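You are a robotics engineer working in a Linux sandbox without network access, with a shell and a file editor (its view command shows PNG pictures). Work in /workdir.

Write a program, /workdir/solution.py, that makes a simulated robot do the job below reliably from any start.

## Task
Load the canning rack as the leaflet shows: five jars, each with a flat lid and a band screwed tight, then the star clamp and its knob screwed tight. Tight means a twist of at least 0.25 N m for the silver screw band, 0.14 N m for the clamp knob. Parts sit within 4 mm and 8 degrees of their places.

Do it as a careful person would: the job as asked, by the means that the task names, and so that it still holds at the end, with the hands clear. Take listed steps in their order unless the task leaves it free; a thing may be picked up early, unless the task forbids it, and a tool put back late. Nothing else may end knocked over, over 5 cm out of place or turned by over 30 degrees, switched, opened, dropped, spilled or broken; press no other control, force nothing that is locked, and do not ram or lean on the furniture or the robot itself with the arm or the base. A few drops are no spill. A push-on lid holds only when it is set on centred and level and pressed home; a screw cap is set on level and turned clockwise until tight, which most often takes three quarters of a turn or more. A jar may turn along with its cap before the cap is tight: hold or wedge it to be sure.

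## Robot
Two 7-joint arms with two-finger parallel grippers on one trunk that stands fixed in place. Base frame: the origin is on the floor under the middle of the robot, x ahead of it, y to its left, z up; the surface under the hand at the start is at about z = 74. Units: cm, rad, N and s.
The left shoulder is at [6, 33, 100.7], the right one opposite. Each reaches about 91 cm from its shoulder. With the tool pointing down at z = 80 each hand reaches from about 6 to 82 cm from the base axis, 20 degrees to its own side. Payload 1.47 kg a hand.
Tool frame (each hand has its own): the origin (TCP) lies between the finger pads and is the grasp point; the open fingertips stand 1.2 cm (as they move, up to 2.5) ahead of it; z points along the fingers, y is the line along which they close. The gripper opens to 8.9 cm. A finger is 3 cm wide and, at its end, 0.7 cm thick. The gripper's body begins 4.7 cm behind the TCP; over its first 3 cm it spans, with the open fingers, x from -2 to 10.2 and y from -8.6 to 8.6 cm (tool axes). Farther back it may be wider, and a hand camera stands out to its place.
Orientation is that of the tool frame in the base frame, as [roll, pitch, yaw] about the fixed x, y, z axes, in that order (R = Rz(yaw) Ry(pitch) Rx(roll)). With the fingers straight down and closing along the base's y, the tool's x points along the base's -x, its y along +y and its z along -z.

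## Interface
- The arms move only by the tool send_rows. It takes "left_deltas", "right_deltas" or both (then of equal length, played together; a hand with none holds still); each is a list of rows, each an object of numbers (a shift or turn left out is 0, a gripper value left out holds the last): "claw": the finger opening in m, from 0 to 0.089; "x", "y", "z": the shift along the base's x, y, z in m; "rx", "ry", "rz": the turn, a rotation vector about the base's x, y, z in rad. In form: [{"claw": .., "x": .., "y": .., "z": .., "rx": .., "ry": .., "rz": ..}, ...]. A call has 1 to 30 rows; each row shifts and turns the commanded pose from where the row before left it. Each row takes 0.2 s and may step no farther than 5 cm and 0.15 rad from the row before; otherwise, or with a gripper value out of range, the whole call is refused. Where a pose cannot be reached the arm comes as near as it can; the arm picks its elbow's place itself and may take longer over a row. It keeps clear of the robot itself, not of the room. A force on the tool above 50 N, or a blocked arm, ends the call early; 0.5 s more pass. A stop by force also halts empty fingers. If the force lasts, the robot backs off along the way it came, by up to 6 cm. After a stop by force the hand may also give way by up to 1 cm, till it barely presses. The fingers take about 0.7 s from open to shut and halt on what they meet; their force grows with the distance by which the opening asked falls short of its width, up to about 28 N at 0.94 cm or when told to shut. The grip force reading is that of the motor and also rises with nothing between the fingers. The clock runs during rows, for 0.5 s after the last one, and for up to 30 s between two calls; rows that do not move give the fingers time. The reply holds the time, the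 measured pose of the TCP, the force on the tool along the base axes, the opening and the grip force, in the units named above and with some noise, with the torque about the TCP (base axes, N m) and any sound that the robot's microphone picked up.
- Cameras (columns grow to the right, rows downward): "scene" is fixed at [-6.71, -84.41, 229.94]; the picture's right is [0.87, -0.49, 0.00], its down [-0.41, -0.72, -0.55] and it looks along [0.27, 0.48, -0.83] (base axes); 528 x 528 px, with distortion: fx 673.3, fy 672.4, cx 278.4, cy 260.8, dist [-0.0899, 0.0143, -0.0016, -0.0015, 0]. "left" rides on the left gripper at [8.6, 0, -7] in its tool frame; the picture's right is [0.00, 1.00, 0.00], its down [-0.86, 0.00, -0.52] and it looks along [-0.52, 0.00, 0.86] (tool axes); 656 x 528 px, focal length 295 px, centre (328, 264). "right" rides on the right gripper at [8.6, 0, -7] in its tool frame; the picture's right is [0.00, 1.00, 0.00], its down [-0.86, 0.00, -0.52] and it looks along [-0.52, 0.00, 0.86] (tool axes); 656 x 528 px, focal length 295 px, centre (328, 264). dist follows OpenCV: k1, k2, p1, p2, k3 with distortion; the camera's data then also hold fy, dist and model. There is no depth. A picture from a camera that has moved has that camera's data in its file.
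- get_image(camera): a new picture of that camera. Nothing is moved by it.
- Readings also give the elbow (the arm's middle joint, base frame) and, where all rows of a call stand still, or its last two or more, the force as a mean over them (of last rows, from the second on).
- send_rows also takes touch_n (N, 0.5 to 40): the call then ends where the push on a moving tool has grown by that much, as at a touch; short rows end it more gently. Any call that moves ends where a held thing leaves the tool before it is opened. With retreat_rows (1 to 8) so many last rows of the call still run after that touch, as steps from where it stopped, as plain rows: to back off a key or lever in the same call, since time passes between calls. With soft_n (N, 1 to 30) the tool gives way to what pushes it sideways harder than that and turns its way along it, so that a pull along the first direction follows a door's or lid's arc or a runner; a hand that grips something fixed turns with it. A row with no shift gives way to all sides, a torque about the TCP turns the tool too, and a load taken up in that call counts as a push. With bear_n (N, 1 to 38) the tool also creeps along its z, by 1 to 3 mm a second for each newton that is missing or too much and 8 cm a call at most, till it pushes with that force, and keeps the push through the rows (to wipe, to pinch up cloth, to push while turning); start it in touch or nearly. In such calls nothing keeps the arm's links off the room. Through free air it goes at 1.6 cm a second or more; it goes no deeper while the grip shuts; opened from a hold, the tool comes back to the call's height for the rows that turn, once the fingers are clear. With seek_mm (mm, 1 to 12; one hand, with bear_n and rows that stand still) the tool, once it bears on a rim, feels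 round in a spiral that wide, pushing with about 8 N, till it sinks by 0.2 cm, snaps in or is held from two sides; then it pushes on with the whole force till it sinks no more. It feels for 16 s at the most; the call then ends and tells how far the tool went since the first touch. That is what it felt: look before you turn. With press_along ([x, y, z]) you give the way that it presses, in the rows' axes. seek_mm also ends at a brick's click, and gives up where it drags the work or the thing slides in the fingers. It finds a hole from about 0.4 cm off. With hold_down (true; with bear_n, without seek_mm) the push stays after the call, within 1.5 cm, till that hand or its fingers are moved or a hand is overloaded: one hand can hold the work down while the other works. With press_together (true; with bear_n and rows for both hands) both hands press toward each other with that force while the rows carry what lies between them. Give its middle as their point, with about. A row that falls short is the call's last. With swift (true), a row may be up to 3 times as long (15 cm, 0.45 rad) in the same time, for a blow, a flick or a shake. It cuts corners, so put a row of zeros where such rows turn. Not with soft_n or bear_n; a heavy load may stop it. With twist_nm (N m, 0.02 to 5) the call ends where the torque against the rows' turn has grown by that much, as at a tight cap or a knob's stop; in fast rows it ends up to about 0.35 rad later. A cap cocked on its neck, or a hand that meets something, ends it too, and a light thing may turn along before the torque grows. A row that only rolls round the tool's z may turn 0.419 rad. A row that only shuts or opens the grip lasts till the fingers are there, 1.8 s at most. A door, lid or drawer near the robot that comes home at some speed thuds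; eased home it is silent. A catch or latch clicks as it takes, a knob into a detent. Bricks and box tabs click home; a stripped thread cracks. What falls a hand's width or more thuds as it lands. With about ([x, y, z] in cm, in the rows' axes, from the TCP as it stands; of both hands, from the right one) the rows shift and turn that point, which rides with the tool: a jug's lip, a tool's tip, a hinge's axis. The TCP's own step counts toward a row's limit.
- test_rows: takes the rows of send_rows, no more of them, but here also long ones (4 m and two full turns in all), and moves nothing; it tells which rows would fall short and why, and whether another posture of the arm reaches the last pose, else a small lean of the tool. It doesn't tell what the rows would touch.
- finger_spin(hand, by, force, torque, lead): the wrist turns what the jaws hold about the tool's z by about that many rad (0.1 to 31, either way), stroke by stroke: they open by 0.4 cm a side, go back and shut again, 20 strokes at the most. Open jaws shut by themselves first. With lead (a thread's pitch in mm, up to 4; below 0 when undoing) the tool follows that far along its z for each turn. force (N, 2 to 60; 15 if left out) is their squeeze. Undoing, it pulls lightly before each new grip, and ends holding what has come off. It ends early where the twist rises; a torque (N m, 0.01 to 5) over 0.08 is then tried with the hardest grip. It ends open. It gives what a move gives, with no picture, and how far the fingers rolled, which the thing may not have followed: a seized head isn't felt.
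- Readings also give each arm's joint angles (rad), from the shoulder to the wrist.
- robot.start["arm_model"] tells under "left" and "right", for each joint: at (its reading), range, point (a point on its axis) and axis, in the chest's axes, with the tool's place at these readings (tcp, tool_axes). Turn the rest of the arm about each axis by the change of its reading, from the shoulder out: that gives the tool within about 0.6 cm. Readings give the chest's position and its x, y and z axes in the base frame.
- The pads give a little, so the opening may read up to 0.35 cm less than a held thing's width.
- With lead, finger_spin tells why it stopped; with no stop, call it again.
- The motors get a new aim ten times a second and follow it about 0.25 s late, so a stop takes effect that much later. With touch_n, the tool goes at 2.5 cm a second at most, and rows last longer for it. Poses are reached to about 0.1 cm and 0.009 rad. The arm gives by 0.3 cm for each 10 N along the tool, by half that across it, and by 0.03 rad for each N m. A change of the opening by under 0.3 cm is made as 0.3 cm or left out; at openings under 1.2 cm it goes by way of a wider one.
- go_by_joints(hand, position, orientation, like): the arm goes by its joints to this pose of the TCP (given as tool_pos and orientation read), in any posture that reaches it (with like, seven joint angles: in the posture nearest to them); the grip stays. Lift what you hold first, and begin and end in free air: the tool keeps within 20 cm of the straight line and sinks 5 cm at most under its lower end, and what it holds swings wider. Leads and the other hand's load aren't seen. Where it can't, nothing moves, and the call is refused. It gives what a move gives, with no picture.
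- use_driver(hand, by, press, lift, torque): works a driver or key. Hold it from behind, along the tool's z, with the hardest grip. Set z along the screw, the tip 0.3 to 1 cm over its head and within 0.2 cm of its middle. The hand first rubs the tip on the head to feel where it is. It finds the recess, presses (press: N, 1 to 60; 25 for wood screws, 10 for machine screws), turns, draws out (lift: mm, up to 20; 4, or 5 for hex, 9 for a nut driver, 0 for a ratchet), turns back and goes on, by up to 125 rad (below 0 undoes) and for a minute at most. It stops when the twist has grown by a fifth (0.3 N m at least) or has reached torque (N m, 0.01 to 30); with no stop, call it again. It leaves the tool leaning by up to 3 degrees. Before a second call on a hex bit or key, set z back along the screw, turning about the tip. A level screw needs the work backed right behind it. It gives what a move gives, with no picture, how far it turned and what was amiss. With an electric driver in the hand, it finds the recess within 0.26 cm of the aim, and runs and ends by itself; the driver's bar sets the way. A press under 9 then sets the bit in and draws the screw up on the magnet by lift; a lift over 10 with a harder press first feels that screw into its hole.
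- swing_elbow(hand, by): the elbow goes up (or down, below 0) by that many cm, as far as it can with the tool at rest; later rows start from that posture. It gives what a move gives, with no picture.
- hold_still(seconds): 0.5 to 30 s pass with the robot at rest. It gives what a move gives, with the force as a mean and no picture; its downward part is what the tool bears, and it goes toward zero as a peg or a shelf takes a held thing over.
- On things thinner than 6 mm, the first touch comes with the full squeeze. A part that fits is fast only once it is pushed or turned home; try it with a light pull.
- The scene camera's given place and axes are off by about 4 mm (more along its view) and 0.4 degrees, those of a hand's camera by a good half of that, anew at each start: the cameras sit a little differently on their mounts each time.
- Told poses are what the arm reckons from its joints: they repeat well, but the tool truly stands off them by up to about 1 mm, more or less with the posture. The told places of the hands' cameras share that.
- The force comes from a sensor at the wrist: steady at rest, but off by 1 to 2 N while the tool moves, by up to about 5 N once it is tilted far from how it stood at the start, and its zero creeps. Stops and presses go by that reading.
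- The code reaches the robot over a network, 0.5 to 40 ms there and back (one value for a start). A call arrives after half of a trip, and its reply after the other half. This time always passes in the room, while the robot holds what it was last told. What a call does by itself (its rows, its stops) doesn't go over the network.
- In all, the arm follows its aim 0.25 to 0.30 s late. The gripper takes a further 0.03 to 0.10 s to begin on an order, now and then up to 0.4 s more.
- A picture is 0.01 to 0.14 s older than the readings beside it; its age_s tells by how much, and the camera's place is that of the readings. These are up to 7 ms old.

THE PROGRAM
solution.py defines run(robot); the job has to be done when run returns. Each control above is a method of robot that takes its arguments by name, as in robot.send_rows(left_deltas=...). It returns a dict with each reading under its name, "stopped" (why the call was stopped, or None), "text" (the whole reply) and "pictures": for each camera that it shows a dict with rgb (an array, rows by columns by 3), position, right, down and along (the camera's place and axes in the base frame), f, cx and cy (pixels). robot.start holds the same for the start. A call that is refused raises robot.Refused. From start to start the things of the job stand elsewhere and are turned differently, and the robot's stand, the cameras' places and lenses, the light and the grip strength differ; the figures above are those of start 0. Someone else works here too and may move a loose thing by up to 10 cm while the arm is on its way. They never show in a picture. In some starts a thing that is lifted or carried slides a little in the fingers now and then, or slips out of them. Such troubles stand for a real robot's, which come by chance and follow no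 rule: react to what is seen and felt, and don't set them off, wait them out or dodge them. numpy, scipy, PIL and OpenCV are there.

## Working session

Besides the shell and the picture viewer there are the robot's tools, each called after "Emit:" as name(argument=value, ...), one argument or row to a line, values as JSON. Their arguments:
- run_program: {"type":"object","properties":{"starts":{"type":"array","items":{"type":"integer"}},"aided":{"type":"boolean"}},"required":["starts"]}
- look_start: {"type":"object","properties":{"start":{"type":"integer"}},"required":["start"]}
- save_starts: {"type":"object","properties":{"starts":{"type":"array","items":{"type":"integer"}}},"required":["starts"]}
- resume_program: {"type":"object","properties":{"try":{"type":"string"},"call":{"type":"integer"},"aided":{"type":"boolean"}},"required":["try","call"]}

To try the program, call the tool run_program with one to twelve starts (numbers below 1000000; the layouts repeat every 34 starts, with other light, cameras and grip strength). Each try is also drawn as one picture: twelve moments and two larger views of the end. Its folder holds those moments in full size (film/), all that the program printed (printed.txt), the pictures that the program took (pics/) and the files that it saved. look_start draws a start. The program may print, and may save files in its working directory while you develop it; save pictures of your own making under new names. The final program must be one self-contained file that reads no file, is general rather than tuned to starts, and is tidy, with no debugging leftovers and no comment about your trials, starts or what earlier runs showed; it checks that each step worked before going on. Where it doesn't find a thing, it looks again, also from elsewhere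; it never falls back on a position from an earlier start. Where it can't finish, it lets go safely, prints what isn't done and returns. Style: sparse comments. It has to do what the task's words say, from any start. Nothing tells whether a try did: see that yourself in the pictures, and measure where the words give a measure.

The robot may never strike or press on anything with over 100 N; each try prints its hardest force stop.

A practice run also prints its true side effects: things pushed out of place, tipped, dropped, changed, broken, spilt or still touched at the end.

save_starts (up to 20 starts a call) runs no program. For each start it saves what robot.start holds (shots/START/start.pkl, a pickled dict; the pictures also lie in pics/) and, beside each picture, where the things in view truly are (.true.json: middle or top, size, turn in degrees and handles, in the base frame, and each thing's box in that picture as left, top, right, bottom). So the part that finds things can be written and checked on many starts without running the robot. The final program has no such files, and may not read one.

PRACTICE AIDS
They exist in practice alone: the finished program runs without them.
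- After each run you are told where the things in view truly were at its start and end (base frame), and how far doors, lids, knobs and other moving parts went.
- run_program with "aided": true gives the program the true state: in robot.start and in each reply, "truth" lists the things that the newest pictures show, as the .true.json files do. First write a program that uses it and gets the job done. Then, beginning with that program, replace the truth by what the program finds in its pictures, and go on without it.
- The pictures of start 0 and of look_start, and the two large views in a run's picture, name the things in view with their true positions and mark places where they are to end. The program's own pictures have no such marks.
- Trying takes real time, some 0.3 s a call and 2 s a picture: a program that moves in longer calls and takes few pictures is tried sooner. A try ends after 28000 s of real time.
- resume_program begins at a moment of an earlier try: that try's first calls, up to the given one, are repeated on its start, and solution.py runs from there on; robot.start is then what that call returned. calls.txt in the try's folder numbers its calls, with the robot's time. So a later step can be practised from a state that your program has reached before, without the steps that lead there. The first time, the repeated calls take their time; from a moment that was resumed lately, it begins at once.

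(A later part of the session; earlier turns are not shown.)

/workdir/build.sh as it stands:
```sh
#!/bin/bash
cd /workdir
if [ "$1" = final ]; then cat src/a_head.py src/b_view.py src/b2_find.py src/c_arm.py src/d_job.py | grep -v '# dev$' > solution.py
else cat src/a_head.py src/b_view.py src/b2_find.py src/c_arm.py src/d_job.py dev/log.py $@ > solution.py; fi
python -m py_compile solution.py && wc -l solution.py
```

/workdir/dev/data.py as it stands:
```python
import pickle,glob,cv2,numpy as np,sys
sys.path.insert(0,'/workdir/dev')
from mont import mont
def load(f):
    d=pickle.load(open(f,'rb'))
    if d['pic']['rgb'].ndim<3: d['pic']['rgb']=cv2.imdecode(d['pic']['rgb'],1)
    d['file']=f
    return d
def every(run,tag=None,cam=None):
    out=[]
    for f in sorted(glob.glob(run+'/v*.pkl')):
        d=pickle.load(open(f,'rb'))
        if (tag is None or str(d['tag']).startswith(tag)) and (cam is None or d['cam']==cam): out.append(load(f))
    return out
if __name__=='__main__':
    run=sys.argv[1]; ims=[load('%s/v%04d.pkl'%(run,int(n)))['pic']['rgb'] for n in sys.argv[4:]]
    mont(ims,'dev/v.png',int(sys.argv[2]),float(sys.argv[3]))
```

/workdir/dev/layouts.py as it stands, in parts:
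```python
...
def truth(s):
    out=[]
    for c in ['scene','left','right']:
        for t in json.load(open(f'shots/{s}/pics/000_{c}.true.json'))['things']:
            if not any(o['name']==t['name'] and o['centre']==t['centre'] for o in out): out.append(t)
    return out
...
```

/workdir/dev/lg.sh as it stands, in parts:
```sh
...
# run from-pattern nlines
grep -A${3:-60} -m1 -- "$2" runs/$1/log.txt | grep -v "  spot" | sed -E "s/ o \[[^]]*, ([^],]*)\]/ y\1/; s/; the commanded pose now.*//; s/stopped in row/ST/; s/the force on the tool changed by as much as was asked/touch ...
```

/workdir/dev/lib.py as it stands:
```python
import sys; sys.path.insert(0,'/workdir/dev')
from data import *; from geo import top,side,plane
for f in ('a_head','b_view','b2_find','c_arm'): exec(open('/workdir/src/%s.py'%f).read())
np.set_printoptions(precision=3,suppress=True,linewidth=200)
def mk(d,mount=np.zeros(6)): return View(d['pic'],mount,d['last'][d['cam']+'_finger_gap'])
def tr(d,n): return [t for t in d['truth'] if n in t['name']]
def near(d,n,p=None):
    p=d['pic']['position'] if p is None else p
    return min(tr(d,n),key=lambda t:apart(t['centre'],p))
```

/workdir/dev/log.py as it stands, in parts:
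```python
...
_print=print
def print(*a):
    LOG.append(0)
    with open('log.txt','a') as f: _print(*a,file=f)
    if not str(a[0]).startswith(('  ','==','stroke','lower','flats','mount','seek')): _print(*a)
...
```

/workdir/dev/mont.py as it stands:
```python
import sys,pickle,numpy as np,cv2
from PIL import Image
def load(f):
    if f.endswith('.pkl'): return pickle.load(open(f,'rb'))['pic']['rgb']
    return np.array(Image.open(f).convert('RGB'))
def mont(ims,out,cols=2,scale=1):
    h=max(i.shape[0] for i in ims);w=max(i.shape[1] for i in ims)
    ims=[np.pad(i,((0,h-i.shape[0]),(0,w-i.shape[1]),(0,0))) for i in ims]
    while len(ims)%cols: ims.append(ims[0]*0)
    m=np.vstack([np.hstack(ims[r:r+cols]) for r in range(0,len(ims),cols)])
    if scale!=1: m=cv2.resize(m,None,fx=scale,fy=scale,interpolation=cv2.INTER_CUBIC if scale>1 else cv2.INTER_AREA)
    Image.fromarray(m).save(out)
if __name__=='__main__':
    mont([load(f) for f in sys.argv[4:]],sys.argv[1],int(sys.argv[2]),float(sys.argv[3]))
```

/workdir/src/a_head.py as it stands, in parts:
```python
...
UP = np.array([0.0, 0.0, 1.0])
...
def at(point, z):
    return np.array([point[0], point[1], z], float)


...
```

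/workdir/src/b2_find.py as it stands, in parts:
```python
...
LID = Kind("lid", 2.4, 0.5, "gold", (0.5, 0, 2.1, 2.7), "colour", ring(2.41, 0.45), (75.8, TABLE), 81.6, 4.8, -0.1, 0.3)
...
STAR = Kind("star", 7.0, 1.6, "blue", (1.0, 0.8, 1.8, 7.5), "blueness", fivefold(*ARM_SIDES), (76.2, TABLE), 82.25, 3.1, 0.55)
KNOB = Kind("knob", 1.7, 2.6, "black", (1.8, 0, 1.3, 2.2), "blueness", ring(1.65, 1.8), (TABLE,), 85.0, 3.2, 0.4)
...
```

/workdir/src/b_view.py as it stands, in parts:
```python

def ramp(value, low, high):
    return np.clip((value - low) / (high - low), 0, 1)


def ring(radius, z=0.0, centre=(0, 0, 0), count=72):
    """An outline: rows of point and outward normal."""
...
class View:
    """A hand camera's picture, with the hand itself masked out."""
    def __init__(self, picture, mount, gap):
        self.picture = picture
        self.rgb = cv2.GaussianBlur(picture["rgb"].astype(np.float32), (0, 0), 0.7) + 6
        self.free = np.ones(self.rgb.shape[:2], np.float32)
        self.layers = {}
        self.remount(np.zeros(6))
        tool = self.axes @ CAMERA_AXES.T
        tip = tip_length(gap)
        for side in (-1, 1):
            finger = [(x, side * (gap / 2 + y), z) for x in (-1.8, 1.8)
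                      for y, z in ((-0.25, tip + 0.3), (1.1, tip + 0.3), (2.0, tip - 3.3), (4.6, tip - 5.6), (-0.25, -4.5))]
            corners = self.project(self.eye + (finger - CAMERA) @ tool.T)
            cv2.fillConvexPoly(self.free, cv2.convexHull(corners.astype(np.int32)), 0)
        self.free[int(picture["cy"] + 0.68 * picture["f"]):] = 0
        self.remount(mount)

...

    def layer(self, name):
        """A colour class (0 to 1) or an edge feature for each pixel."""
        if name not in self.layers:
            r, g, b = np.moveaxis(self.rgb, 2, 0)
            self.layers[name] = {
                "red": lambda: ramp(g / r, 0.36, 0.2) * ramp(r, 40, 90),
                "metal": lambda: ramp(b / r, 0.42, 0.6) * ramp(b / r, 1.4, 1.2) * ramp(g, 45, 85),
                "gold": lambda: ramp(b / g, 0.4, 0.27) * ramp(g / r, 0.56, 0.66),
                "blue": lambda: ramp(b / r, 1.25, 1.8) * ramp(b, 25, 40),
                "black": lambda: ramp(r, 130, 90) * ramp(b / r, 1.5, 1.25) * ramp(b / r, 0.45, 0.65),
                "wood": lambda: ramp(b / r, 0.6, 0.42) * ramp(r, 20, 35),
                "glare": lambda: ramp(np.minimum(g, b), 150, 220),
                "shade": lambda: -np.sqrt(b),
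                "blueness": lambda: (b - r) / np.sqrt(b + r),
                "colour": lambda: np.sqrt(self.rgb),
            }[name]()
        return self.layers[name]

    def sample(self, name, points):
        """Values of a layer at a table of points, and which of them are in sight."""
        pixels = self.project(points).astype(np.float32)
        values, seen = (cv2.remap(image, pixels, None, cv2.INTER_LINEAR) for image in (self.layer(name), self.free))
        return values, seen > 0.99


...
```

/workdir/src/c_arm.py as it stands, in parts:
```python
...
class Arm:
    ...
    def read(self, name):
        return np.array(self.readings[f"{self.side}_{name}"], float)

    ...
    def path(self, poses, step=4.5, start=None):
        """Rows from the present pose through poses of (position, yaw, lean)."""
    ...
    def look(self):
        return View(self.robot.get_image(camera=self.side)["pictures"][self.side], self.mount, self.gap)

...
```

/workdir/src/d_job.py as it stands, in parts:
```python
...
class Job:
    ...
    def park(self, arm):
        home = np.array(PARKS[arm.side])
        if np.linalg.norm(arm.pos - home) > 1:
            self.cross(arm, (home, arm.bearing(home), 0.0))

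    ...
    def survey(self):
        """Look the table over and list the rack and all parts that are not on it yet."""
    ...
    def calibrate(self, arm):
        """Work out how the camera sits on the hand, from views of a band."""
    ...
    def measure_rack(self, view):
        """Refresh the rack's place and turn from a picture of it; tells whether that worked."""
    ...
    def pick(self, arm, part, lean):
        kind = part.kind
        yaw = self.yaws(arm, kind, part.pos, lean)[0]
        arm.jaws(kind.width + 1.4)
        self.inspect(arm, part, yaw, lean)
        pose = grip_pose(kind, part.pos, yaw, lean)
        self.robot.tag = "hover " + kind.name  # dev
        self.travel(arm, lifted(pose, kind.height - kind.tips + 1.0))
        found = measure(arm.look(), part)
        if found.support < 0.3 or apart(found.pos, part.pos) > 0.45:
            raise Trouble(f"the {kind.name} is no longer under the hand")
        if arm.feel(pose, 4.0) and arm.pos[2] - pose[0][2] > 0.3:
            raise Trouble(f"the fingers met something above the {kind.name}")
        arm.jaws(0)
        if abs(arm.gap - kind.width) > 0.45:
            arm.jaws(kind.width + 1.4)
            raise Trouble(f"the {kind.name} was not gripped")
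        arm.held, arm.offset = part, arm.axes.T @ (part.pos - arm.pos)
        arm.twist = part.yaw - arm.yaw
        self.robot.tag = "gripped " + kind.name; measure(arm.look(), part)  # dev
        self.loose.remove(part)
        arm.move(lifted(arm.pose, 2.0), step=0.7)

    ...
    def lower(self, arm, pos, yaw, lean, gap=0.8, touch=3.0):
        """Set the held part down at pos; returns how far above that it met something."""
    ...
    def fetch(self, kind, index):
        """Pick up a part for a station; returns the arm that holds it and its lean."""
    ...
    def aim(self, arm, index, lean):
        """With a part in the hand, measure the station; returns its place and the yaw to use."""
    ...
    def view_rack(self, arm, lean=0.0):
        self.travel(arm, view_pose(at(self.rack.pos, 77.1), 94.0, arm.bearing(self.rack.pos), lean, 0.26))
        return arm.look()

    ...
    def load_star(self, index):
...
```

View /workdir/dev/leaf.png

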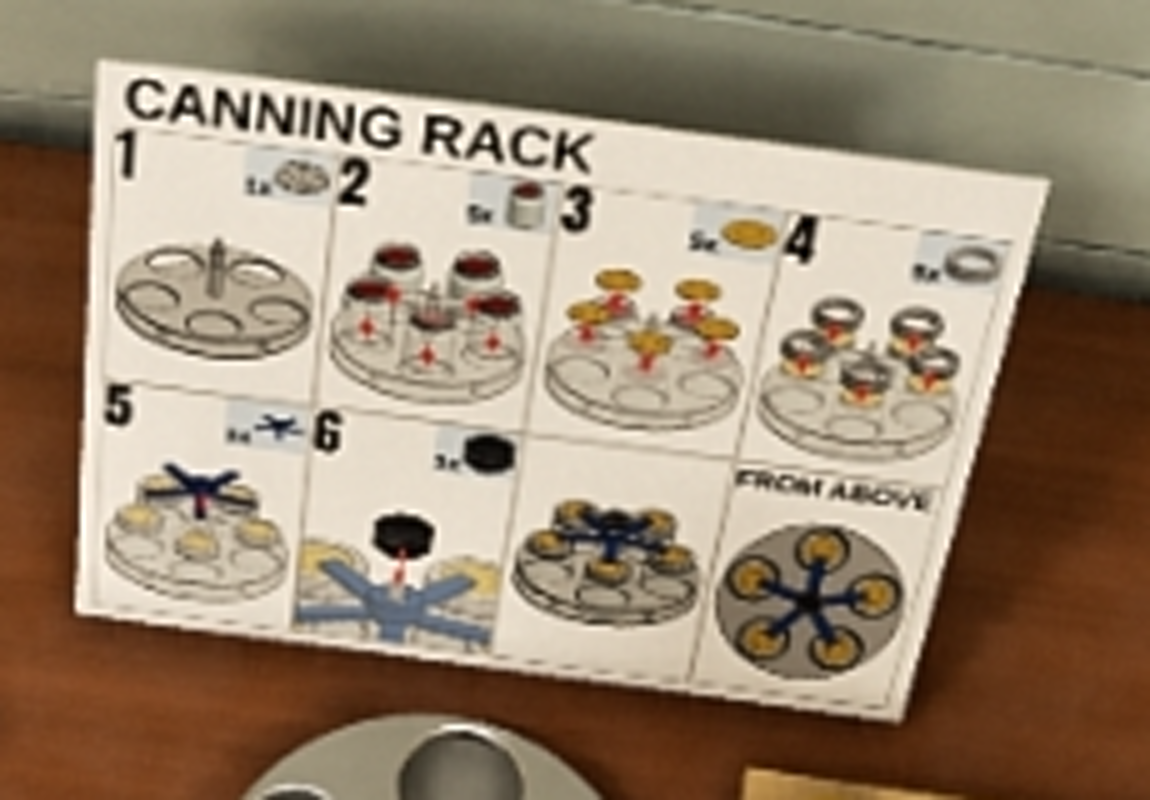

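```bash
cd /workdir; grep -A200 -m1 "^608 " runs/021_start22/log.txt | grep -v held | sed -E "s/ o \[[^]]*, ([^],]*)\]/ y\1/; s/ j7 [-0-9.]*//; s/ +/ /g" | cut -c1-170 | tail -20; cat runs/021_start22/printed.txt | tail -30; python dev/data.py runs/021_start22 2 1 563 566 568 576
```

```text
608 l t990 n3 p [56.15, 9.46, 87.65] y0.967 F [0.0, 0.3, 4.6] Tz 0.0 g 3.4 28.4 
609 l t997 n24 {'twist_nm': 0.08} p [56.07, 9.25, 87.57] y-1.835 F [-0.8, -1.8, 7.8] Tz 0.03 g 3.4 28.3 
stroke [56.07 9.25 87.57] -2.79 [-0.8 -1.8 7.8] [0.07 0.16 0.03] None
610 l t998 n3 p [56.08, 9.25, 87.58] y-1.835 F [-0.6, 0.2, 2.5] Tz -0.01 g 3.4 27.7 
611 l t999 n3 p [56.08, 9.25, 87.58] y-1.835 F [-2.5, -0.2, 1.0] Tz 0.01 g 3.4 27.9 
612 l t1000 n1 p [56.11, 9.26, 87.57] y-1.834 F [0.3, -0.3, 0.2] Tz 0.0 g 4.12 0.0 
613 l t1006 n26 p [56.17, 9.48, 87.72] y0.96 F [0.3, -0.2, 0.1] Tz 0.01 g 4.12 0.0 
614 l t1007 n1 p [56.17, 9.43, 87.69] y0.96 F [-0.9, 0.3, 0.0] Tz 0.01 g 3.36 28.0 
615 l t1008 n3 p [56.16, 9.44, 87.69] y0.96 F [1.0, -0.7, 5.7] Tz 0.03 g 3.36 28.0 
616 l t1015 n24 {'twist_nm': 0.08} p [56.09, 9.28, 87.6] y-1.836 F [-1.2, -1.0, 7.8] Tz 0.03 g 3.36 27.6 
stroke [56.09 9.28 87.6 ] -2.8 [-1.2 -1. 7.8] [0.03 0.11 0.03] None
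617 l t1016 n3 p [56.09, 9.28, 87.6] y-1.836 F [-1.7, -1.9, 2.3] Tz 0.03 g 3.36 28.1 
618 l t1017 n3 p [56.09, 9.28, 87.6] y-1.836 F [0.2, -0.5, 0.4] Tz 0.02 g 3.36 28.6 
Trying again: the knob does not run up against a stop
EXC RuntimeError('holding') [('run', 892), ('recover', 870)]
Trying again: the knob does not run up against a stop
EXC RuntimeError('holding') [('run', 892), ('recover', 870)]
```

View /workdir/dev/v.png

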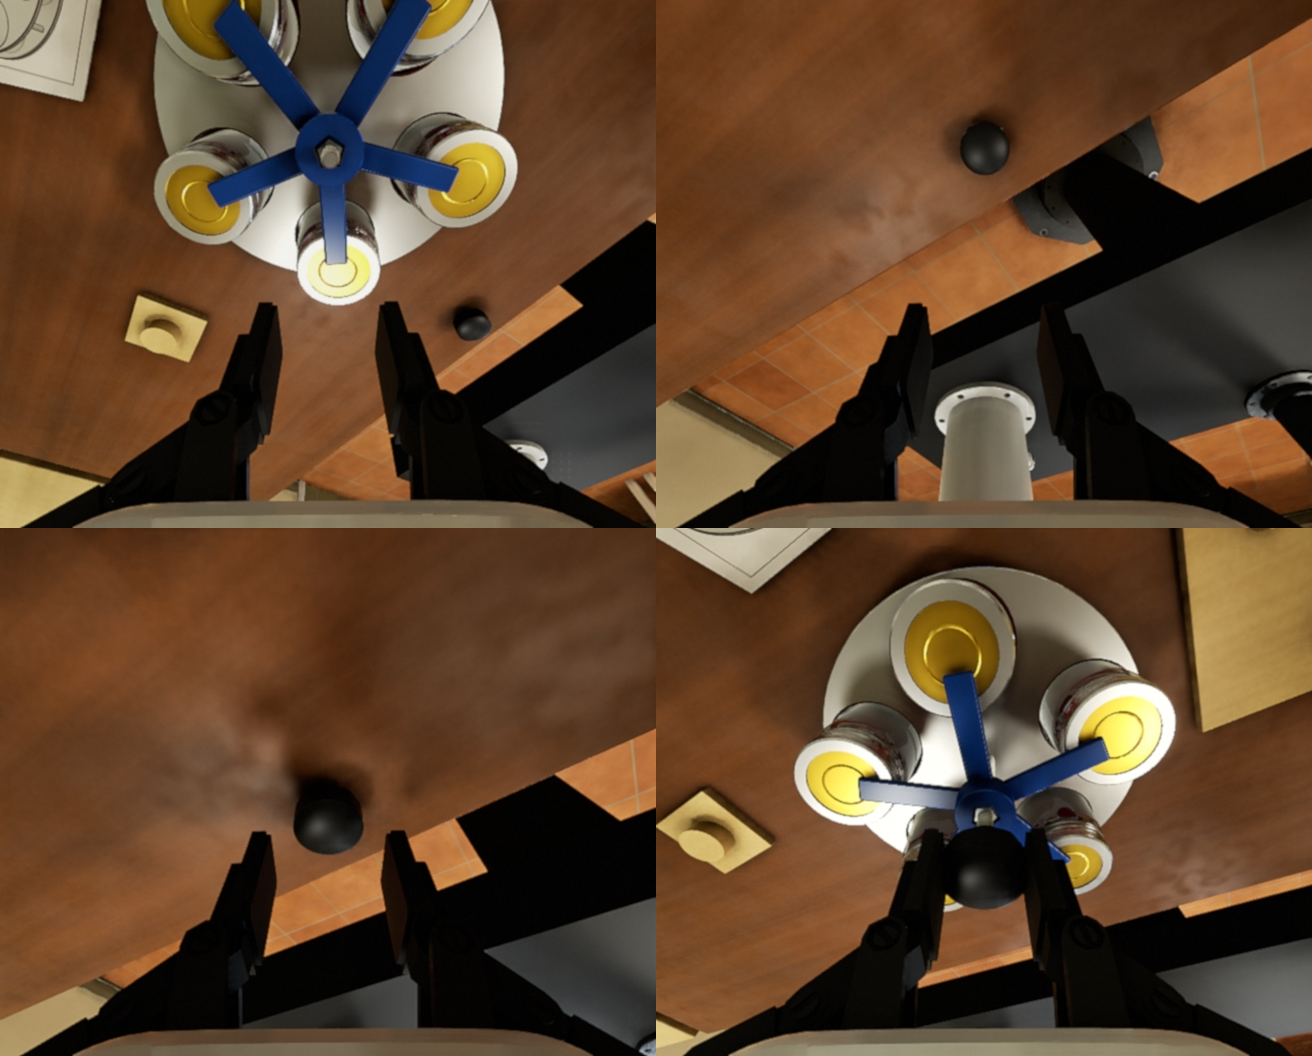

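```bash
cd /workdir; cat > dev/e7.py <<'EOF'
def _exp(self):
    for arm in self.arms: self.park(arm)
    self.survey()
    self.stands = [part.pos.copy() for part in self.loose + [self.rack]]
    self.furniture = [part.pos.copy() for part in self.loose if part.kind in (LID, STAR)]
    self.calibrate(self.arms[0])
    self.measure_rack(self.view_rack(self.arms[0]))
    STAR.seat=81.6
    self.load_star(5)
    self.stacks[5][0].pos=at(self.rack.pos,81.6)
    arm, lean = self.fetch(KNOB, 5)
    goal, yaw = self.aim(arm, 5, lean)
    self.lower(arm, goal - 0.5 * UP, yaw, lean, 1.7)
    _print('at call',self.robot.n)
    for k in range(3):
        rep=self.robot.finger_spin(hand=arm.side,by=31,force=15,torque=0.06,lead=1.5)
        arm.readings.update(rep)
        _print(rep['time'],arm.pos,arm.yaw,rep['stopped'],[t for t in rep['text'].split('\n') if not t.startswith(('left_','right_','time','chest'))], [k for k in rep if not k.startswith(('left','right'))])
        arm.look()
Job.run=_exp
EOF
./build.sh dev/e7.py
```

```text
963 solution.py
```

Emit:
run_program(
  starts=[22],
  aided=true,
)

```text
start 22: the program ran to its end; ended at 93 s after 55 calls; force stops 0; side effects: none; picture: runs/022_start22/film.png
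truly, at the start (base frame, cm): round canning rack middle [56.1, 9.3, 79.6], turned -105.0 degrees; open strawberry jam jar middle [35.4, 7.7, 77.6], turned 44.0 degrees; flat gold lid middle [62.3, -10.3, 76.0], turned -90.0 degrees; open strawberry jam jar middle [36.1, 29.7, 77.6], turned 38.0 degrees; flat gold lid middle [62.3, -18.5, 76.0], turned -90.0 degrees; open strawberry jam jar middle [35.4, 45.2, 77.6], turned -44.0 degrees; flat gold lid middle [62.3, -26.7, 76.0], turned -90.0 degrees; open strawberry jam jar middle [47.2, 60.8, 77.6], turned -100.0 degrees; flat gold lid middle [54.5, -14.4, 76.0], turned -90.0 degrees; open strawberry jam jar middle [45.2, 30.0, 77.6], turned 173.0 degrees; flat gold lid middle [54.5, -22.6, 76.0], turned -90.0 degrees; blue star clamp middle [59.4, 35.8, 77.0], turned -48.0 degrees; silver screw band middle [41.0, -11.4, 74.7], turned 117.0 degrees; silver screw band middle [72.1, -29.9, 74.7], turned 62.0 degrees; silver screw band middle [34.7, -2.0, 74.7], turned -34.0 degrees; silver screw band middle [53.5, -39.0, 74.7], turned 85.0 degrees
truly, at the end (base frame, cm): round canning rack middle [56.1, 9.3, 79.6], turned -105.0 degrees; open strawberry jam jar middle [35.4, 7.7, 77.6], turned 44.0 degrees; flat gold lid middle [62.3, -10.3, 76.0], turned -90.0 degrees; open strawberry jam jar middle [36.1, 29.7, 77.6], turned 38.0 degrees; flat gold lid middle [62.3, -18.5, 76.0], turned -90.0 degrees; open strawberry jam jar middle [35.4, 45.2, 77.6], turned -44.0 degrees; flat gold lid middle [62.3, -26.7, 76.0], turned -90.0 degrees; open strawberry jam jar middle [47.2, 60.8, 77.6], turned -100.0 degrees; flat gold lid middle [54.5, -14.4, 76.0], turned -90.0 degrees; open strawberry jam jar middle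 [45.2, 30.0, 77.6], turned 173.0 degrees; flat gold lid middle [54.5, -22.6, 76.0], turned -90.0 degrees; blue star clamp middle [59.4, 35.8, 77.0], turned -48.0 degrees; silver screw band middle [41.0, -11.4, 74.7], turned 117.0 degrees; silver screw band middle [72.1, -29.9, 74.7], turned 62.0 degrees; silver screw band middle [34.7, -2.0, 74.7], turned -34.0 degrees; silver screw band middle [53.5, -39.0, 74.7], turned 85.0 degrees
EXC Trouble('the star is no longer under the hand') [('_exp', 952), ('load_star', 846), ('fetch', 712), ('pick', 626)]
```

```bash
cd /workdir; grep "measure star" runs/022_start22/log.txt; sed -i 's/if found.support < 0.3 or apart(found.pos, part.pos) > 0.45:/if kind is not STAR and (found.support < 0.3 or apart(found.pos, part.pos) > 0.45):/' src/d_job.py; ./build.sh dev/e7.py
```

```text
  measure star [59.03 35.51 76.2 ] [0.13 0.02] yaw -0.529 sup 0.84 scale 0.089
  measure star [59.17 35.47 76.2 ] [ 0.14 -0.04] yaw -0.520 sup 0.26 scale 0.029
963 solution.py
```

Emit:
run_program(
  starts=[22],
  aided=true,
)

```text
start 22: the program ran to its end; ended at 293 s after 89 calls; force stops 0; side effects: none; picture: runs/023_start22/film.png
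truly, at the start (base frame, cm): round canning rack middle [56.1, 9.3, 79.6], turned -105.0 degrees; open strawberry jam jar middle [35.4, 7.7, 77.6], turned 44.0 degrees; flat gold lid middle [62.3, -10.3, 76.0], turned -90.0 degrees; open strawberry jam jar middle [36.1, 29.7, 77.6], turned 38.0 degrees; flat gold lid middle [62.3, -18.5, 76.0], turned -90.0 degrees; open strawberry jam jar middle [35.4, 45.2, 77.6], turned -44.0 degrees; flat gold lid middle [62.3, -26.7, 76.0], turned -90.0 degrees; open strawberry jam jar middle [47.2, 60.8, 77.6], turned -100.0 degrees; flat gold lid middle [54.5, -14.4, 76.0], turned -90.0 degrees; open strawberry jam jar middle [45.2, 30.0, 77.6], turned 173.0 degrees; flat gold lid middle [54.5, -22.6, 76.0], turned -90.0 degrees; blue star clamp middle [59.4, 35.8, 77.0], turned -48.0 degrees; silver screw band middle [41.0, -11.4, 74.7], turned 117.0 degrees; silver screw band middle [72.1, -29.9, 74.7], turned 62.0 degrees; silver screw band middle [34.7, -2.0, 74.7], turned -34.0 degrees; silver screw band middle [53.5, -39.0, 74.7], turned 85.0 degrees
truly, at the end (base frame, cm): round canning rack middle [56.1, 9.4, 79.6], turned -105.0 degrees; open strawberry jam jar middle [35.4, 7.7, 77.6], turned 44.0 degrees; flat gold lid middle [62.3, -10.3, 76.0], turned -90.0 degrees; open strawberry jam jar middle [36.1, 29.7, 77.6], turned 38.0 degrees; flat gold lid middle [62.3, -18.5, 76.0], turned -90.0 degrees; open strawberry jam jar middle [35.4, 45.2, 77.6], turned -44.0 degrees; flat gold lid middle [62.3, -26.7, 76.0], turned -90.0 degrees; flat gold lid middle [54.5, -14.4, 76.0], turned -90.0 degrees; open strawberry jam jar middle [45.2, 30.0, 77.6], turned 173.0 degrees; flat gold lid middle [54.5, -22.6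, 76.0], turned -90.0 degrees; blue star clamp middle [56.6, 9.2, 82.4], turned -105.0 degrees; silver screw band middle [41.0, -11.4, 74.7], turned 117.0 degrees; silver screw band middle [72.1, -29.9, 74.7], turned 62.0 degrees; silver screw band middle [34.7, -2.0, 74.7], turned -34.0 degrees; silver screw band middle [53.5, -39.0, 74.7], turned 85.0 degrees; silver screw band middle [44.0, -29.7, 74.7], turned -63.0 degrees
at call 83
195.0 [56.07  9.34 87.66] -3.07 None ['fingers rolled: 18.326', 'strokes: 7'] ['stopped', 'text', 'time', 'chest position', 'chest axes', 'fingers rolled', 'strokes', 'truth', 'pictures']
257.8 [56.14  9.32 87.43] -3.775185307179586 None ['fingers rolled: 16.406', 'strokes: 6'] ['stopped', 'text', 'time', 'chest position', 'chest axes', 'fingers rolled', 'strokes', 'truth', 'pictures']
292.8 [56.09  9.35 87.44] -1.747 the twist at the wrist rose to the torque asked for ['fingers rolled: 4.957', 'strokes: 4', 'stopped: the twist at the wrist rose to the torque asked for'] ['stopped', 'text', 'time', 'chest position', 'chest axes', 'fingers rolled', 'strokes', 'truth', 'pictures']
```

```bash
cd /workdir; tail -32 runs/023_start22/log.txt | grep -v held | cut -c1-260; python dev/data.py runs/023_start22 2 1 82 85 87 89
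```

```text
  spot knob [20.1 20.3 74. ] 0.53
  spot knob [20.2 15.6 74. ] 0.52
  spot knob [20.1  2.2 74. ] 0.47
  spot knob [27.7  7.3 74. ] 0.47
  measure knob [33.51 15.95 74.  ] [-0.   -0.02] yaw 0.000 sup 0.94 scale -0.014
73 l t120 n7  p [33.54, 15.86, 80.12] o [-3.138, -0.002, -0.553] F [-0.2, -0.1, 0.1] Tz 0.01 g 4.56 0.0 j7 0.195 
74 PIC left hover knob
  measure knob [33.36 15.96 74.  ] [-0.15  0.  ] yaw 0.000 sup 0.67 scale -0.003
75 l t122 n7 {'touch_n': 4.0} p [33.55, 16.03, 76.83] o [3.138, 0.002, -0.553] F [-0.3, -0.3, 0.0] Tz 0.01 g 4.56 0.2 j7 0.042 
76 l t123 n1  p [33.54, 16.02, 76.84] o [3.138, 0.002, -0.553] F [-0.3, -0.1, 0.1] Tz 0.01 g 3.4 27.9 j7 0.042 
77 PIC left gripped knob
  measure knob [33.38 16.02 74.  ] [-0.13  0.06] yaw 0.000 sup 0.29 scale -0.003
78 l t124 n4  p [33.55, 15.96, 78.77] o [3.138, 0.002, -0.553] F [-0.2, -0.3, -0.1] Tz 0.0 g 3.4 27.8 j7 0.154 
79 l t127 n10  p [54.04, 10.28, 94.07] o [-3.135, 0.002, -0.442] F [-0.2, -0.1, -0.3] Tz 0.0 g 3.4 27.5 j7 -0.173 
80 PIC left aim knob
  measure rack [56.09  9.43 74.  ] [0.01 0.06] yaw 0.995 sup 0.93 scale 0.018
  measure knob [53.92 10.35 91.23] [-0.12  0.11] yaw 0.111 sup 0.32 scale 0.018
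81 l t128 n4  p [56.1, 9.45, 88.99] o [-3.14, -0.005, -0.442] F [0.0, 0.1, -0.2] Tz -0.01 g 3.4 27.9 j7 -0.255 
82 PIC left above knob
83 l t131 n15 {'touch_n': 3.0} p [56.11, 9.44, 87.9] o [3.136, 0.0, -0.441] F [0.0, 0.0, 0.2] Tz 0.0 g 3.4 28.0 j7 -0.269 stopped in row 11 (left hand): the force on the tool changed by as much as was asked; the commanded pose now lies on the row's line, as fa
lower knob [ 0.02 -0.01  0.56] [0.  0.  0.2]
84 l t195 n0 {'hand': 'left', 'by': 31, 'force': 15, 'torque': 0.06, 'lead': 1.5} p [56.07, 9.34, 87.66] o [3.129, 0.002, -3.07] F [-0.1, 0.1, 0.1] Tz 0.01 g 5.04 0.0 j7 -2.482 fingers rolled: 18.326 | strokes: 7
85 PIC left above knob
86 l t258 n0 {'hand': 'left', 'by': 31, 'force': 15, 'torque': 0.06, 'lead': 1.5} p [56.14, 9.32, 87.43] o [3.141, 0.002, 2.508] F [0.0, 0.0, -0.1] Tz 0.01 g 5.04 0.0 j7 -3.068 fingers rolled: 16.406 | strokes: 6
87 PIC left above knob
88 l t293 n0 {'hand': 'left', 'by': 31, 'force': 15, 'torque': 0.06, 'lead': 1.5} p [56.09, 9.35, 87.44] o [-3.129, 0.01, -1.747] F [-0.1, 0.0, 0.0] Tz 0.0 g 5.04 0.1 j7 -1.166 fingers rolled: 4.957 | strokes: 4 | stopped: the twist at the wrist rose to the to
89 PIC left above knob
```

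View /workdir/dev/v.png

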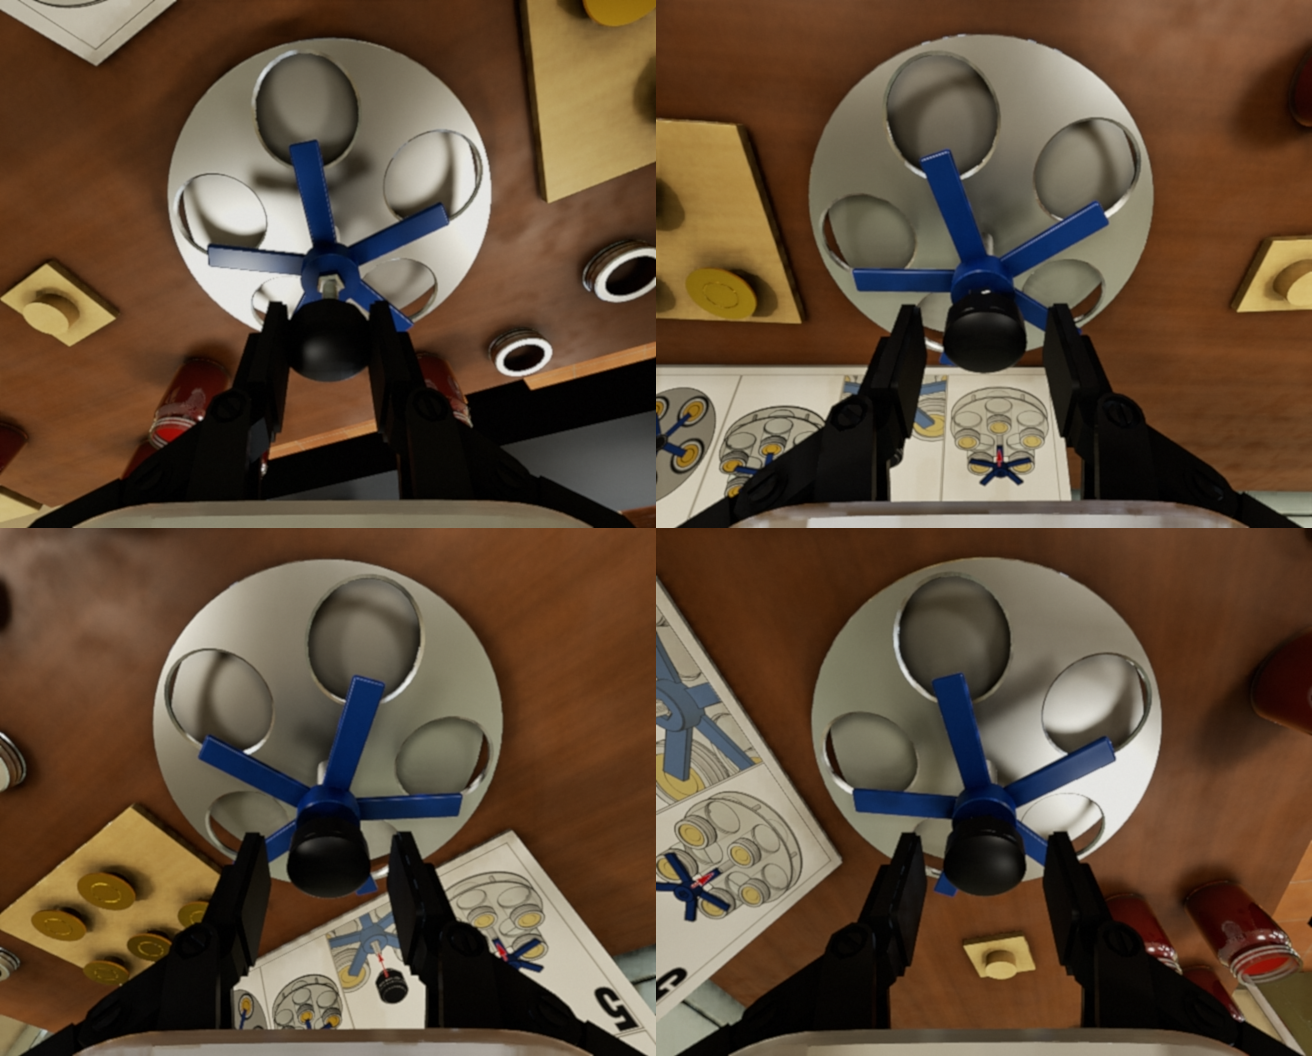

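```bash
cd /workdir; cat > dev/t.py <<'EOF'
from lib import *
import json
def table(v):
    g=np.stack(np.meshgrid(np.arange(33,76.),np.arange(-40,64.),[74.]),-1)[:,:,0]
    c,seen=v.sample('colour',g); c=c[seen]**2
    return c
rows=[]
for s in range(54):
    d=pickle.load(open(f'shots/{s}/start.pkl','rb'))
    o=[]
    for cam in('left','right'):
        v=View(d['pictures'][cam],np.zeros(6),8.9); c=table(v)
        br=c[:,2]/c[:,0]; gr=c[:,1]/c[:,0]
        m=(gr<0.75)&(gr>0.38)&(c[:,0]>40)
        o+=[len(c),np.median(c[m,0]),np.median(gr[m]),np.median(br[m]),np.percentile(br[m],20)]
    rows.append(o)
rows=np.array(rows); print(np.percentile(rows,[0,10,50,90,100],axis=0))
for R in ['021_start0','021_start3','021_start9','021_start22','018_start42']:
    for d in every('runs/'+R,'survey')[:6]:
        c=table(mk(d)); br=c[:,2]/c[:,0]; gr=c[:,1]/c[:,0]
        m=(gr<0.75)&(gr>0.38)&(c[:,0]>40)
        print(R,d['cam'],np.array([m.mean(),np.median(c[m,0]),np.median(gr[m]),np.median(br[m]),np.percentile(br[m],20)]))
from layouts import truth
P=np.array([[t['centre'] for t in truth(s) if 'rack' in t['name']][0] for s in range(34)]); print(P.min(0),P.max(0), np.hypot(P[:,0]-6,P[:,1]-33).max())
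EOF
python dev/t.py; python - <<'EOF'
import sys; sys.path.insert(0,'dev')
from data import *
ims=[d['pic']['rgb'] for R in ['021_start0','021_start9'] for d in every('runs/'+R,'survey')[:6]]
mont(ims,'dev/v.png',3,0.7)
EOF
```

```text
[[2408.     109.931    0.519    0.203    0.166 1410.      88.176    0.516    0.202    0.164]
 [3120.5    114.009    0.536    0.234    0.189 2024.5    102.599    0.526    0.219    0.179]
 [3488.     130.994    0.555    0.257    0.213 2690.     115.724    0.551    0.245    0.202]
 [3818.3    149.05     0.592    0.306    0.264 2961.     142.814    0.587    0.294    0.256]
 [3890.     175.411    0.607    0.348    0.3   3272.     154.986    0.617    0.343    0.304]]
021_start0 left [  0.778 125.311   0.612   0.365   0.306]
021_start0 left [  0.699 139.89    0.654   0.442   0.362]
021_start0 left [  0.614 143.884   0.647   0.416   0.336]
021_start0 left [  0.683 129.459   0.621   0.365   0.3  ]
021_start0 right [  0.537 106.335   0.625   0.369   0.294]
021_start0 right [  0.467 106.532   0.649   0.422   0.347]
021_start3 left [  0.846 152.413   0.555   0.273   0.233]
021_start3 left [  0.776 151.608   0.61    0.349   0.283]
021_start3 left [  0.706 160.275   0.61    0.342   0.275]
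021_start3 left [  0.748 138.11    0.564   0.28    0.234]
021_start3 right [  0.724 163.394   0.587   0.299   0.255]
021_start3 right [  0.603 155.949   0.611   0.35    0.307]
021_start9 left [  0.766 137.905   0.546   0.287   0.247]
021_start9 left [  0.694 158.801   0.603   0.354   0.297]
021_start9 left [  0.689 150.462   0.598   0.351   0.292]
021_start9 left [  0.755 141.997   0.556   0.289   0.246]
021_start9 right [  0.811 163.032   0.6     0.333   0.289]
021_start9 right [  0.692 142.007   0.625   0.379   0.329]
021_start22 left [  0.807 105.337   0.607   0.332   0.277]
021_start22 left [  0.748 122.861   0.641   0.397   0.32 ]
021_start22 left [  0.613 110.565   0.623   0.356   0.292]
021_start22 left [  0.706 110.632   0.612   0.333   0.275]
021_start22 right [ 0.601 97.72   0.63   0.369  0.287]
021_start22 right [  0.457 102.917   0.639   0.394   0.336]
018_start42 left [  0.868 138.381   0.541   0.248   0.214]
018_start42 left [  0.814 146.148   0.604   0.332   0.27 ]
018_start42 left [  0.715 137.729   0.599   0.321   0.259]
018_start42 left [  0.826 136.677   0.548   0.253   0.213]
018_start42 right [  0.83  111.726   0.552   0.253   0.218]
018_start42 right [  0.588 122.567   0.606   0.325   0.279]
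[46.9  2.8 79.6] [68.  26.9 79.6] 67.03916765593081
```

View /workdir/dev/v.png

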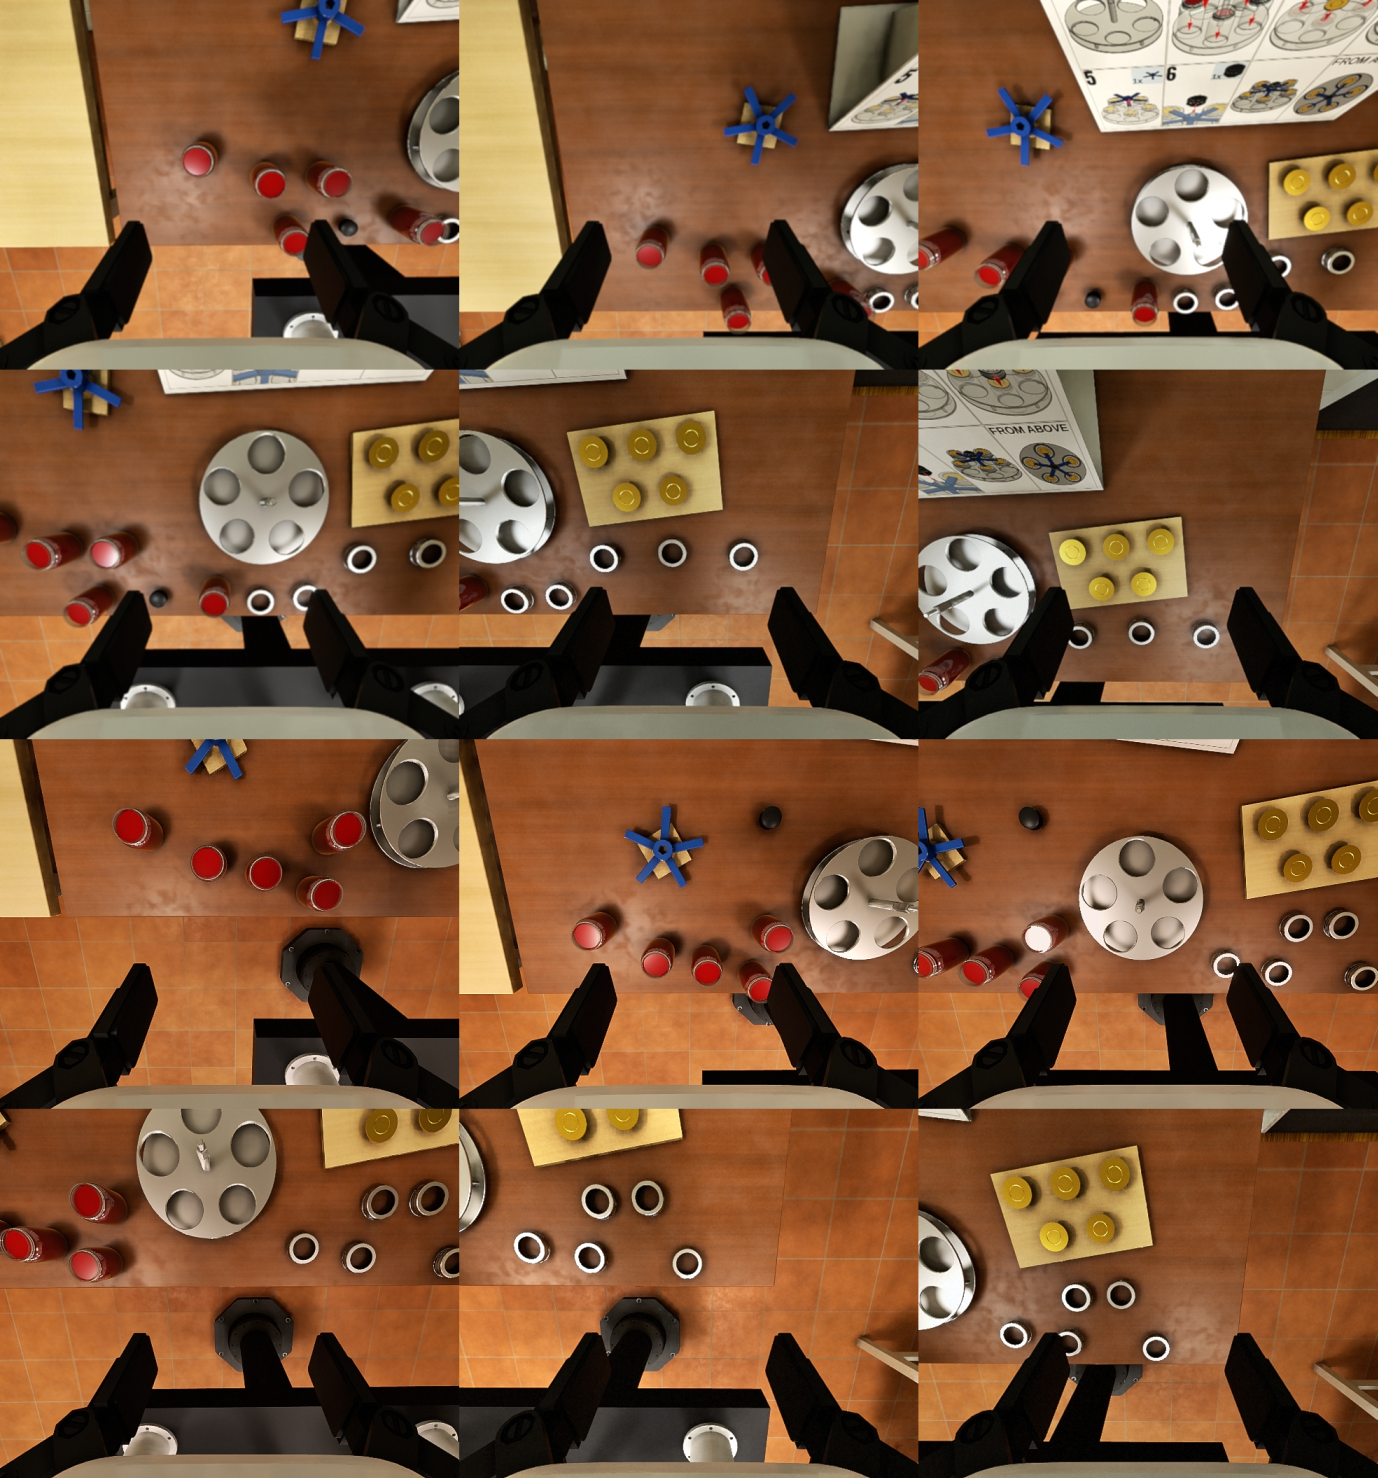

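```bash
cd /workdir; cat > dev/t.py <<'EOF'
from lib import *
ims=[]
for f in ['021_start22/v0006','021_start22/v0566','021_start22/v0576']:
    d=load('runs/%s.pkl'%f); v=mk(d); im=(255*(d['pic']['rgb']/255)**0.5).astype('u1').copy()
    cs,_=cv2.findContours((v.free<0.5).astype('u1'),cv2.RETR_LIST,cv2.CHAIN_APPROX_SIMPLE); cv2.drawContours(im,cs,-1,(0,255,0),1); ims.append(im[250:]); print(d['last'][d['cam']+'_finger_gap'])
d=every('runs/021_start22','inspect jar')[0]; v=mk(d); im=(255*(d['pic']['rgb']/255)**0.5).astype('u1').copy()
cs,_=cv2.findContours((v.free<0.5).astype('u1'),cv2.RETR_LIST,cv2.CHAIN_APPROX_SIMPLE); cv2.drawContours(im,cs,-1,(0,255,0),1); ims.append(im[250:])
mont(ims,'dev/v.png',2,1)
EOF
python dev/t.py
```

```text
8.87
4.56
3.4
```

View /workdir/dev/v.png

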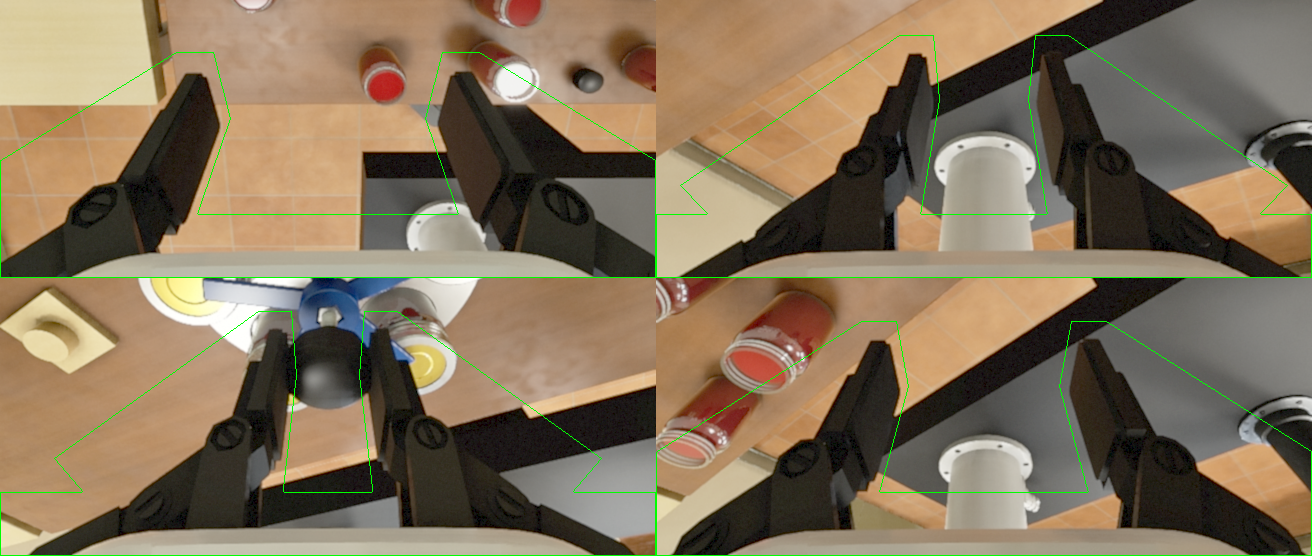

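```bash
cd /workdir; cp -r src src_v1; python - <<'EOF'
import re
s=open('src/b_view.py').read()
old=s[s.index("            finger = [(x"):s.index("            corners =")]
new="""            finger = [(x, side * (gap / 2 + y), tip - back) for x in (-1.5, 1.5)
                      for y, back in ((-0.2, 0), (0.8, 0), (1.7, 4.3), (1.9, 6.5), (-0.2, 6.5))]
"""
s=s.replace(old,new)
old=s[s.index("    def layer(self, name):"):s.index("    def sample(")]
new='''    def layer(self, name):
        """A named edge feature, or a tint: a weighted sum of the colours' logarithms."""
        if name not in self.layers:
            r, _, b = np.moveaxis(self.rgb, 2, 0)
            if name == "shade":
                self.layers[name] = -np.sqrt(b)
            elif name == "blueness":
                self.layers[name] = (b - r) / np.sqrt(b + r)
            elif name == "colour":
                self.layers[name] = np.sqrt(self.rgb)
            else:
                self.layers[name] = np.log(self.rgb) @ np.float32(name)
        return self.layers[name]

'''
s=s.replace(old,new)
s=s.replace('''

def ramp(value, low, high):
    return np.clip((value - low) / (high - low), 0, 1)
''','')
open('src/b_view.py','w').write(s)
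EOF
python dev/t.py
```

```text
8.87
4.56
3.4
```

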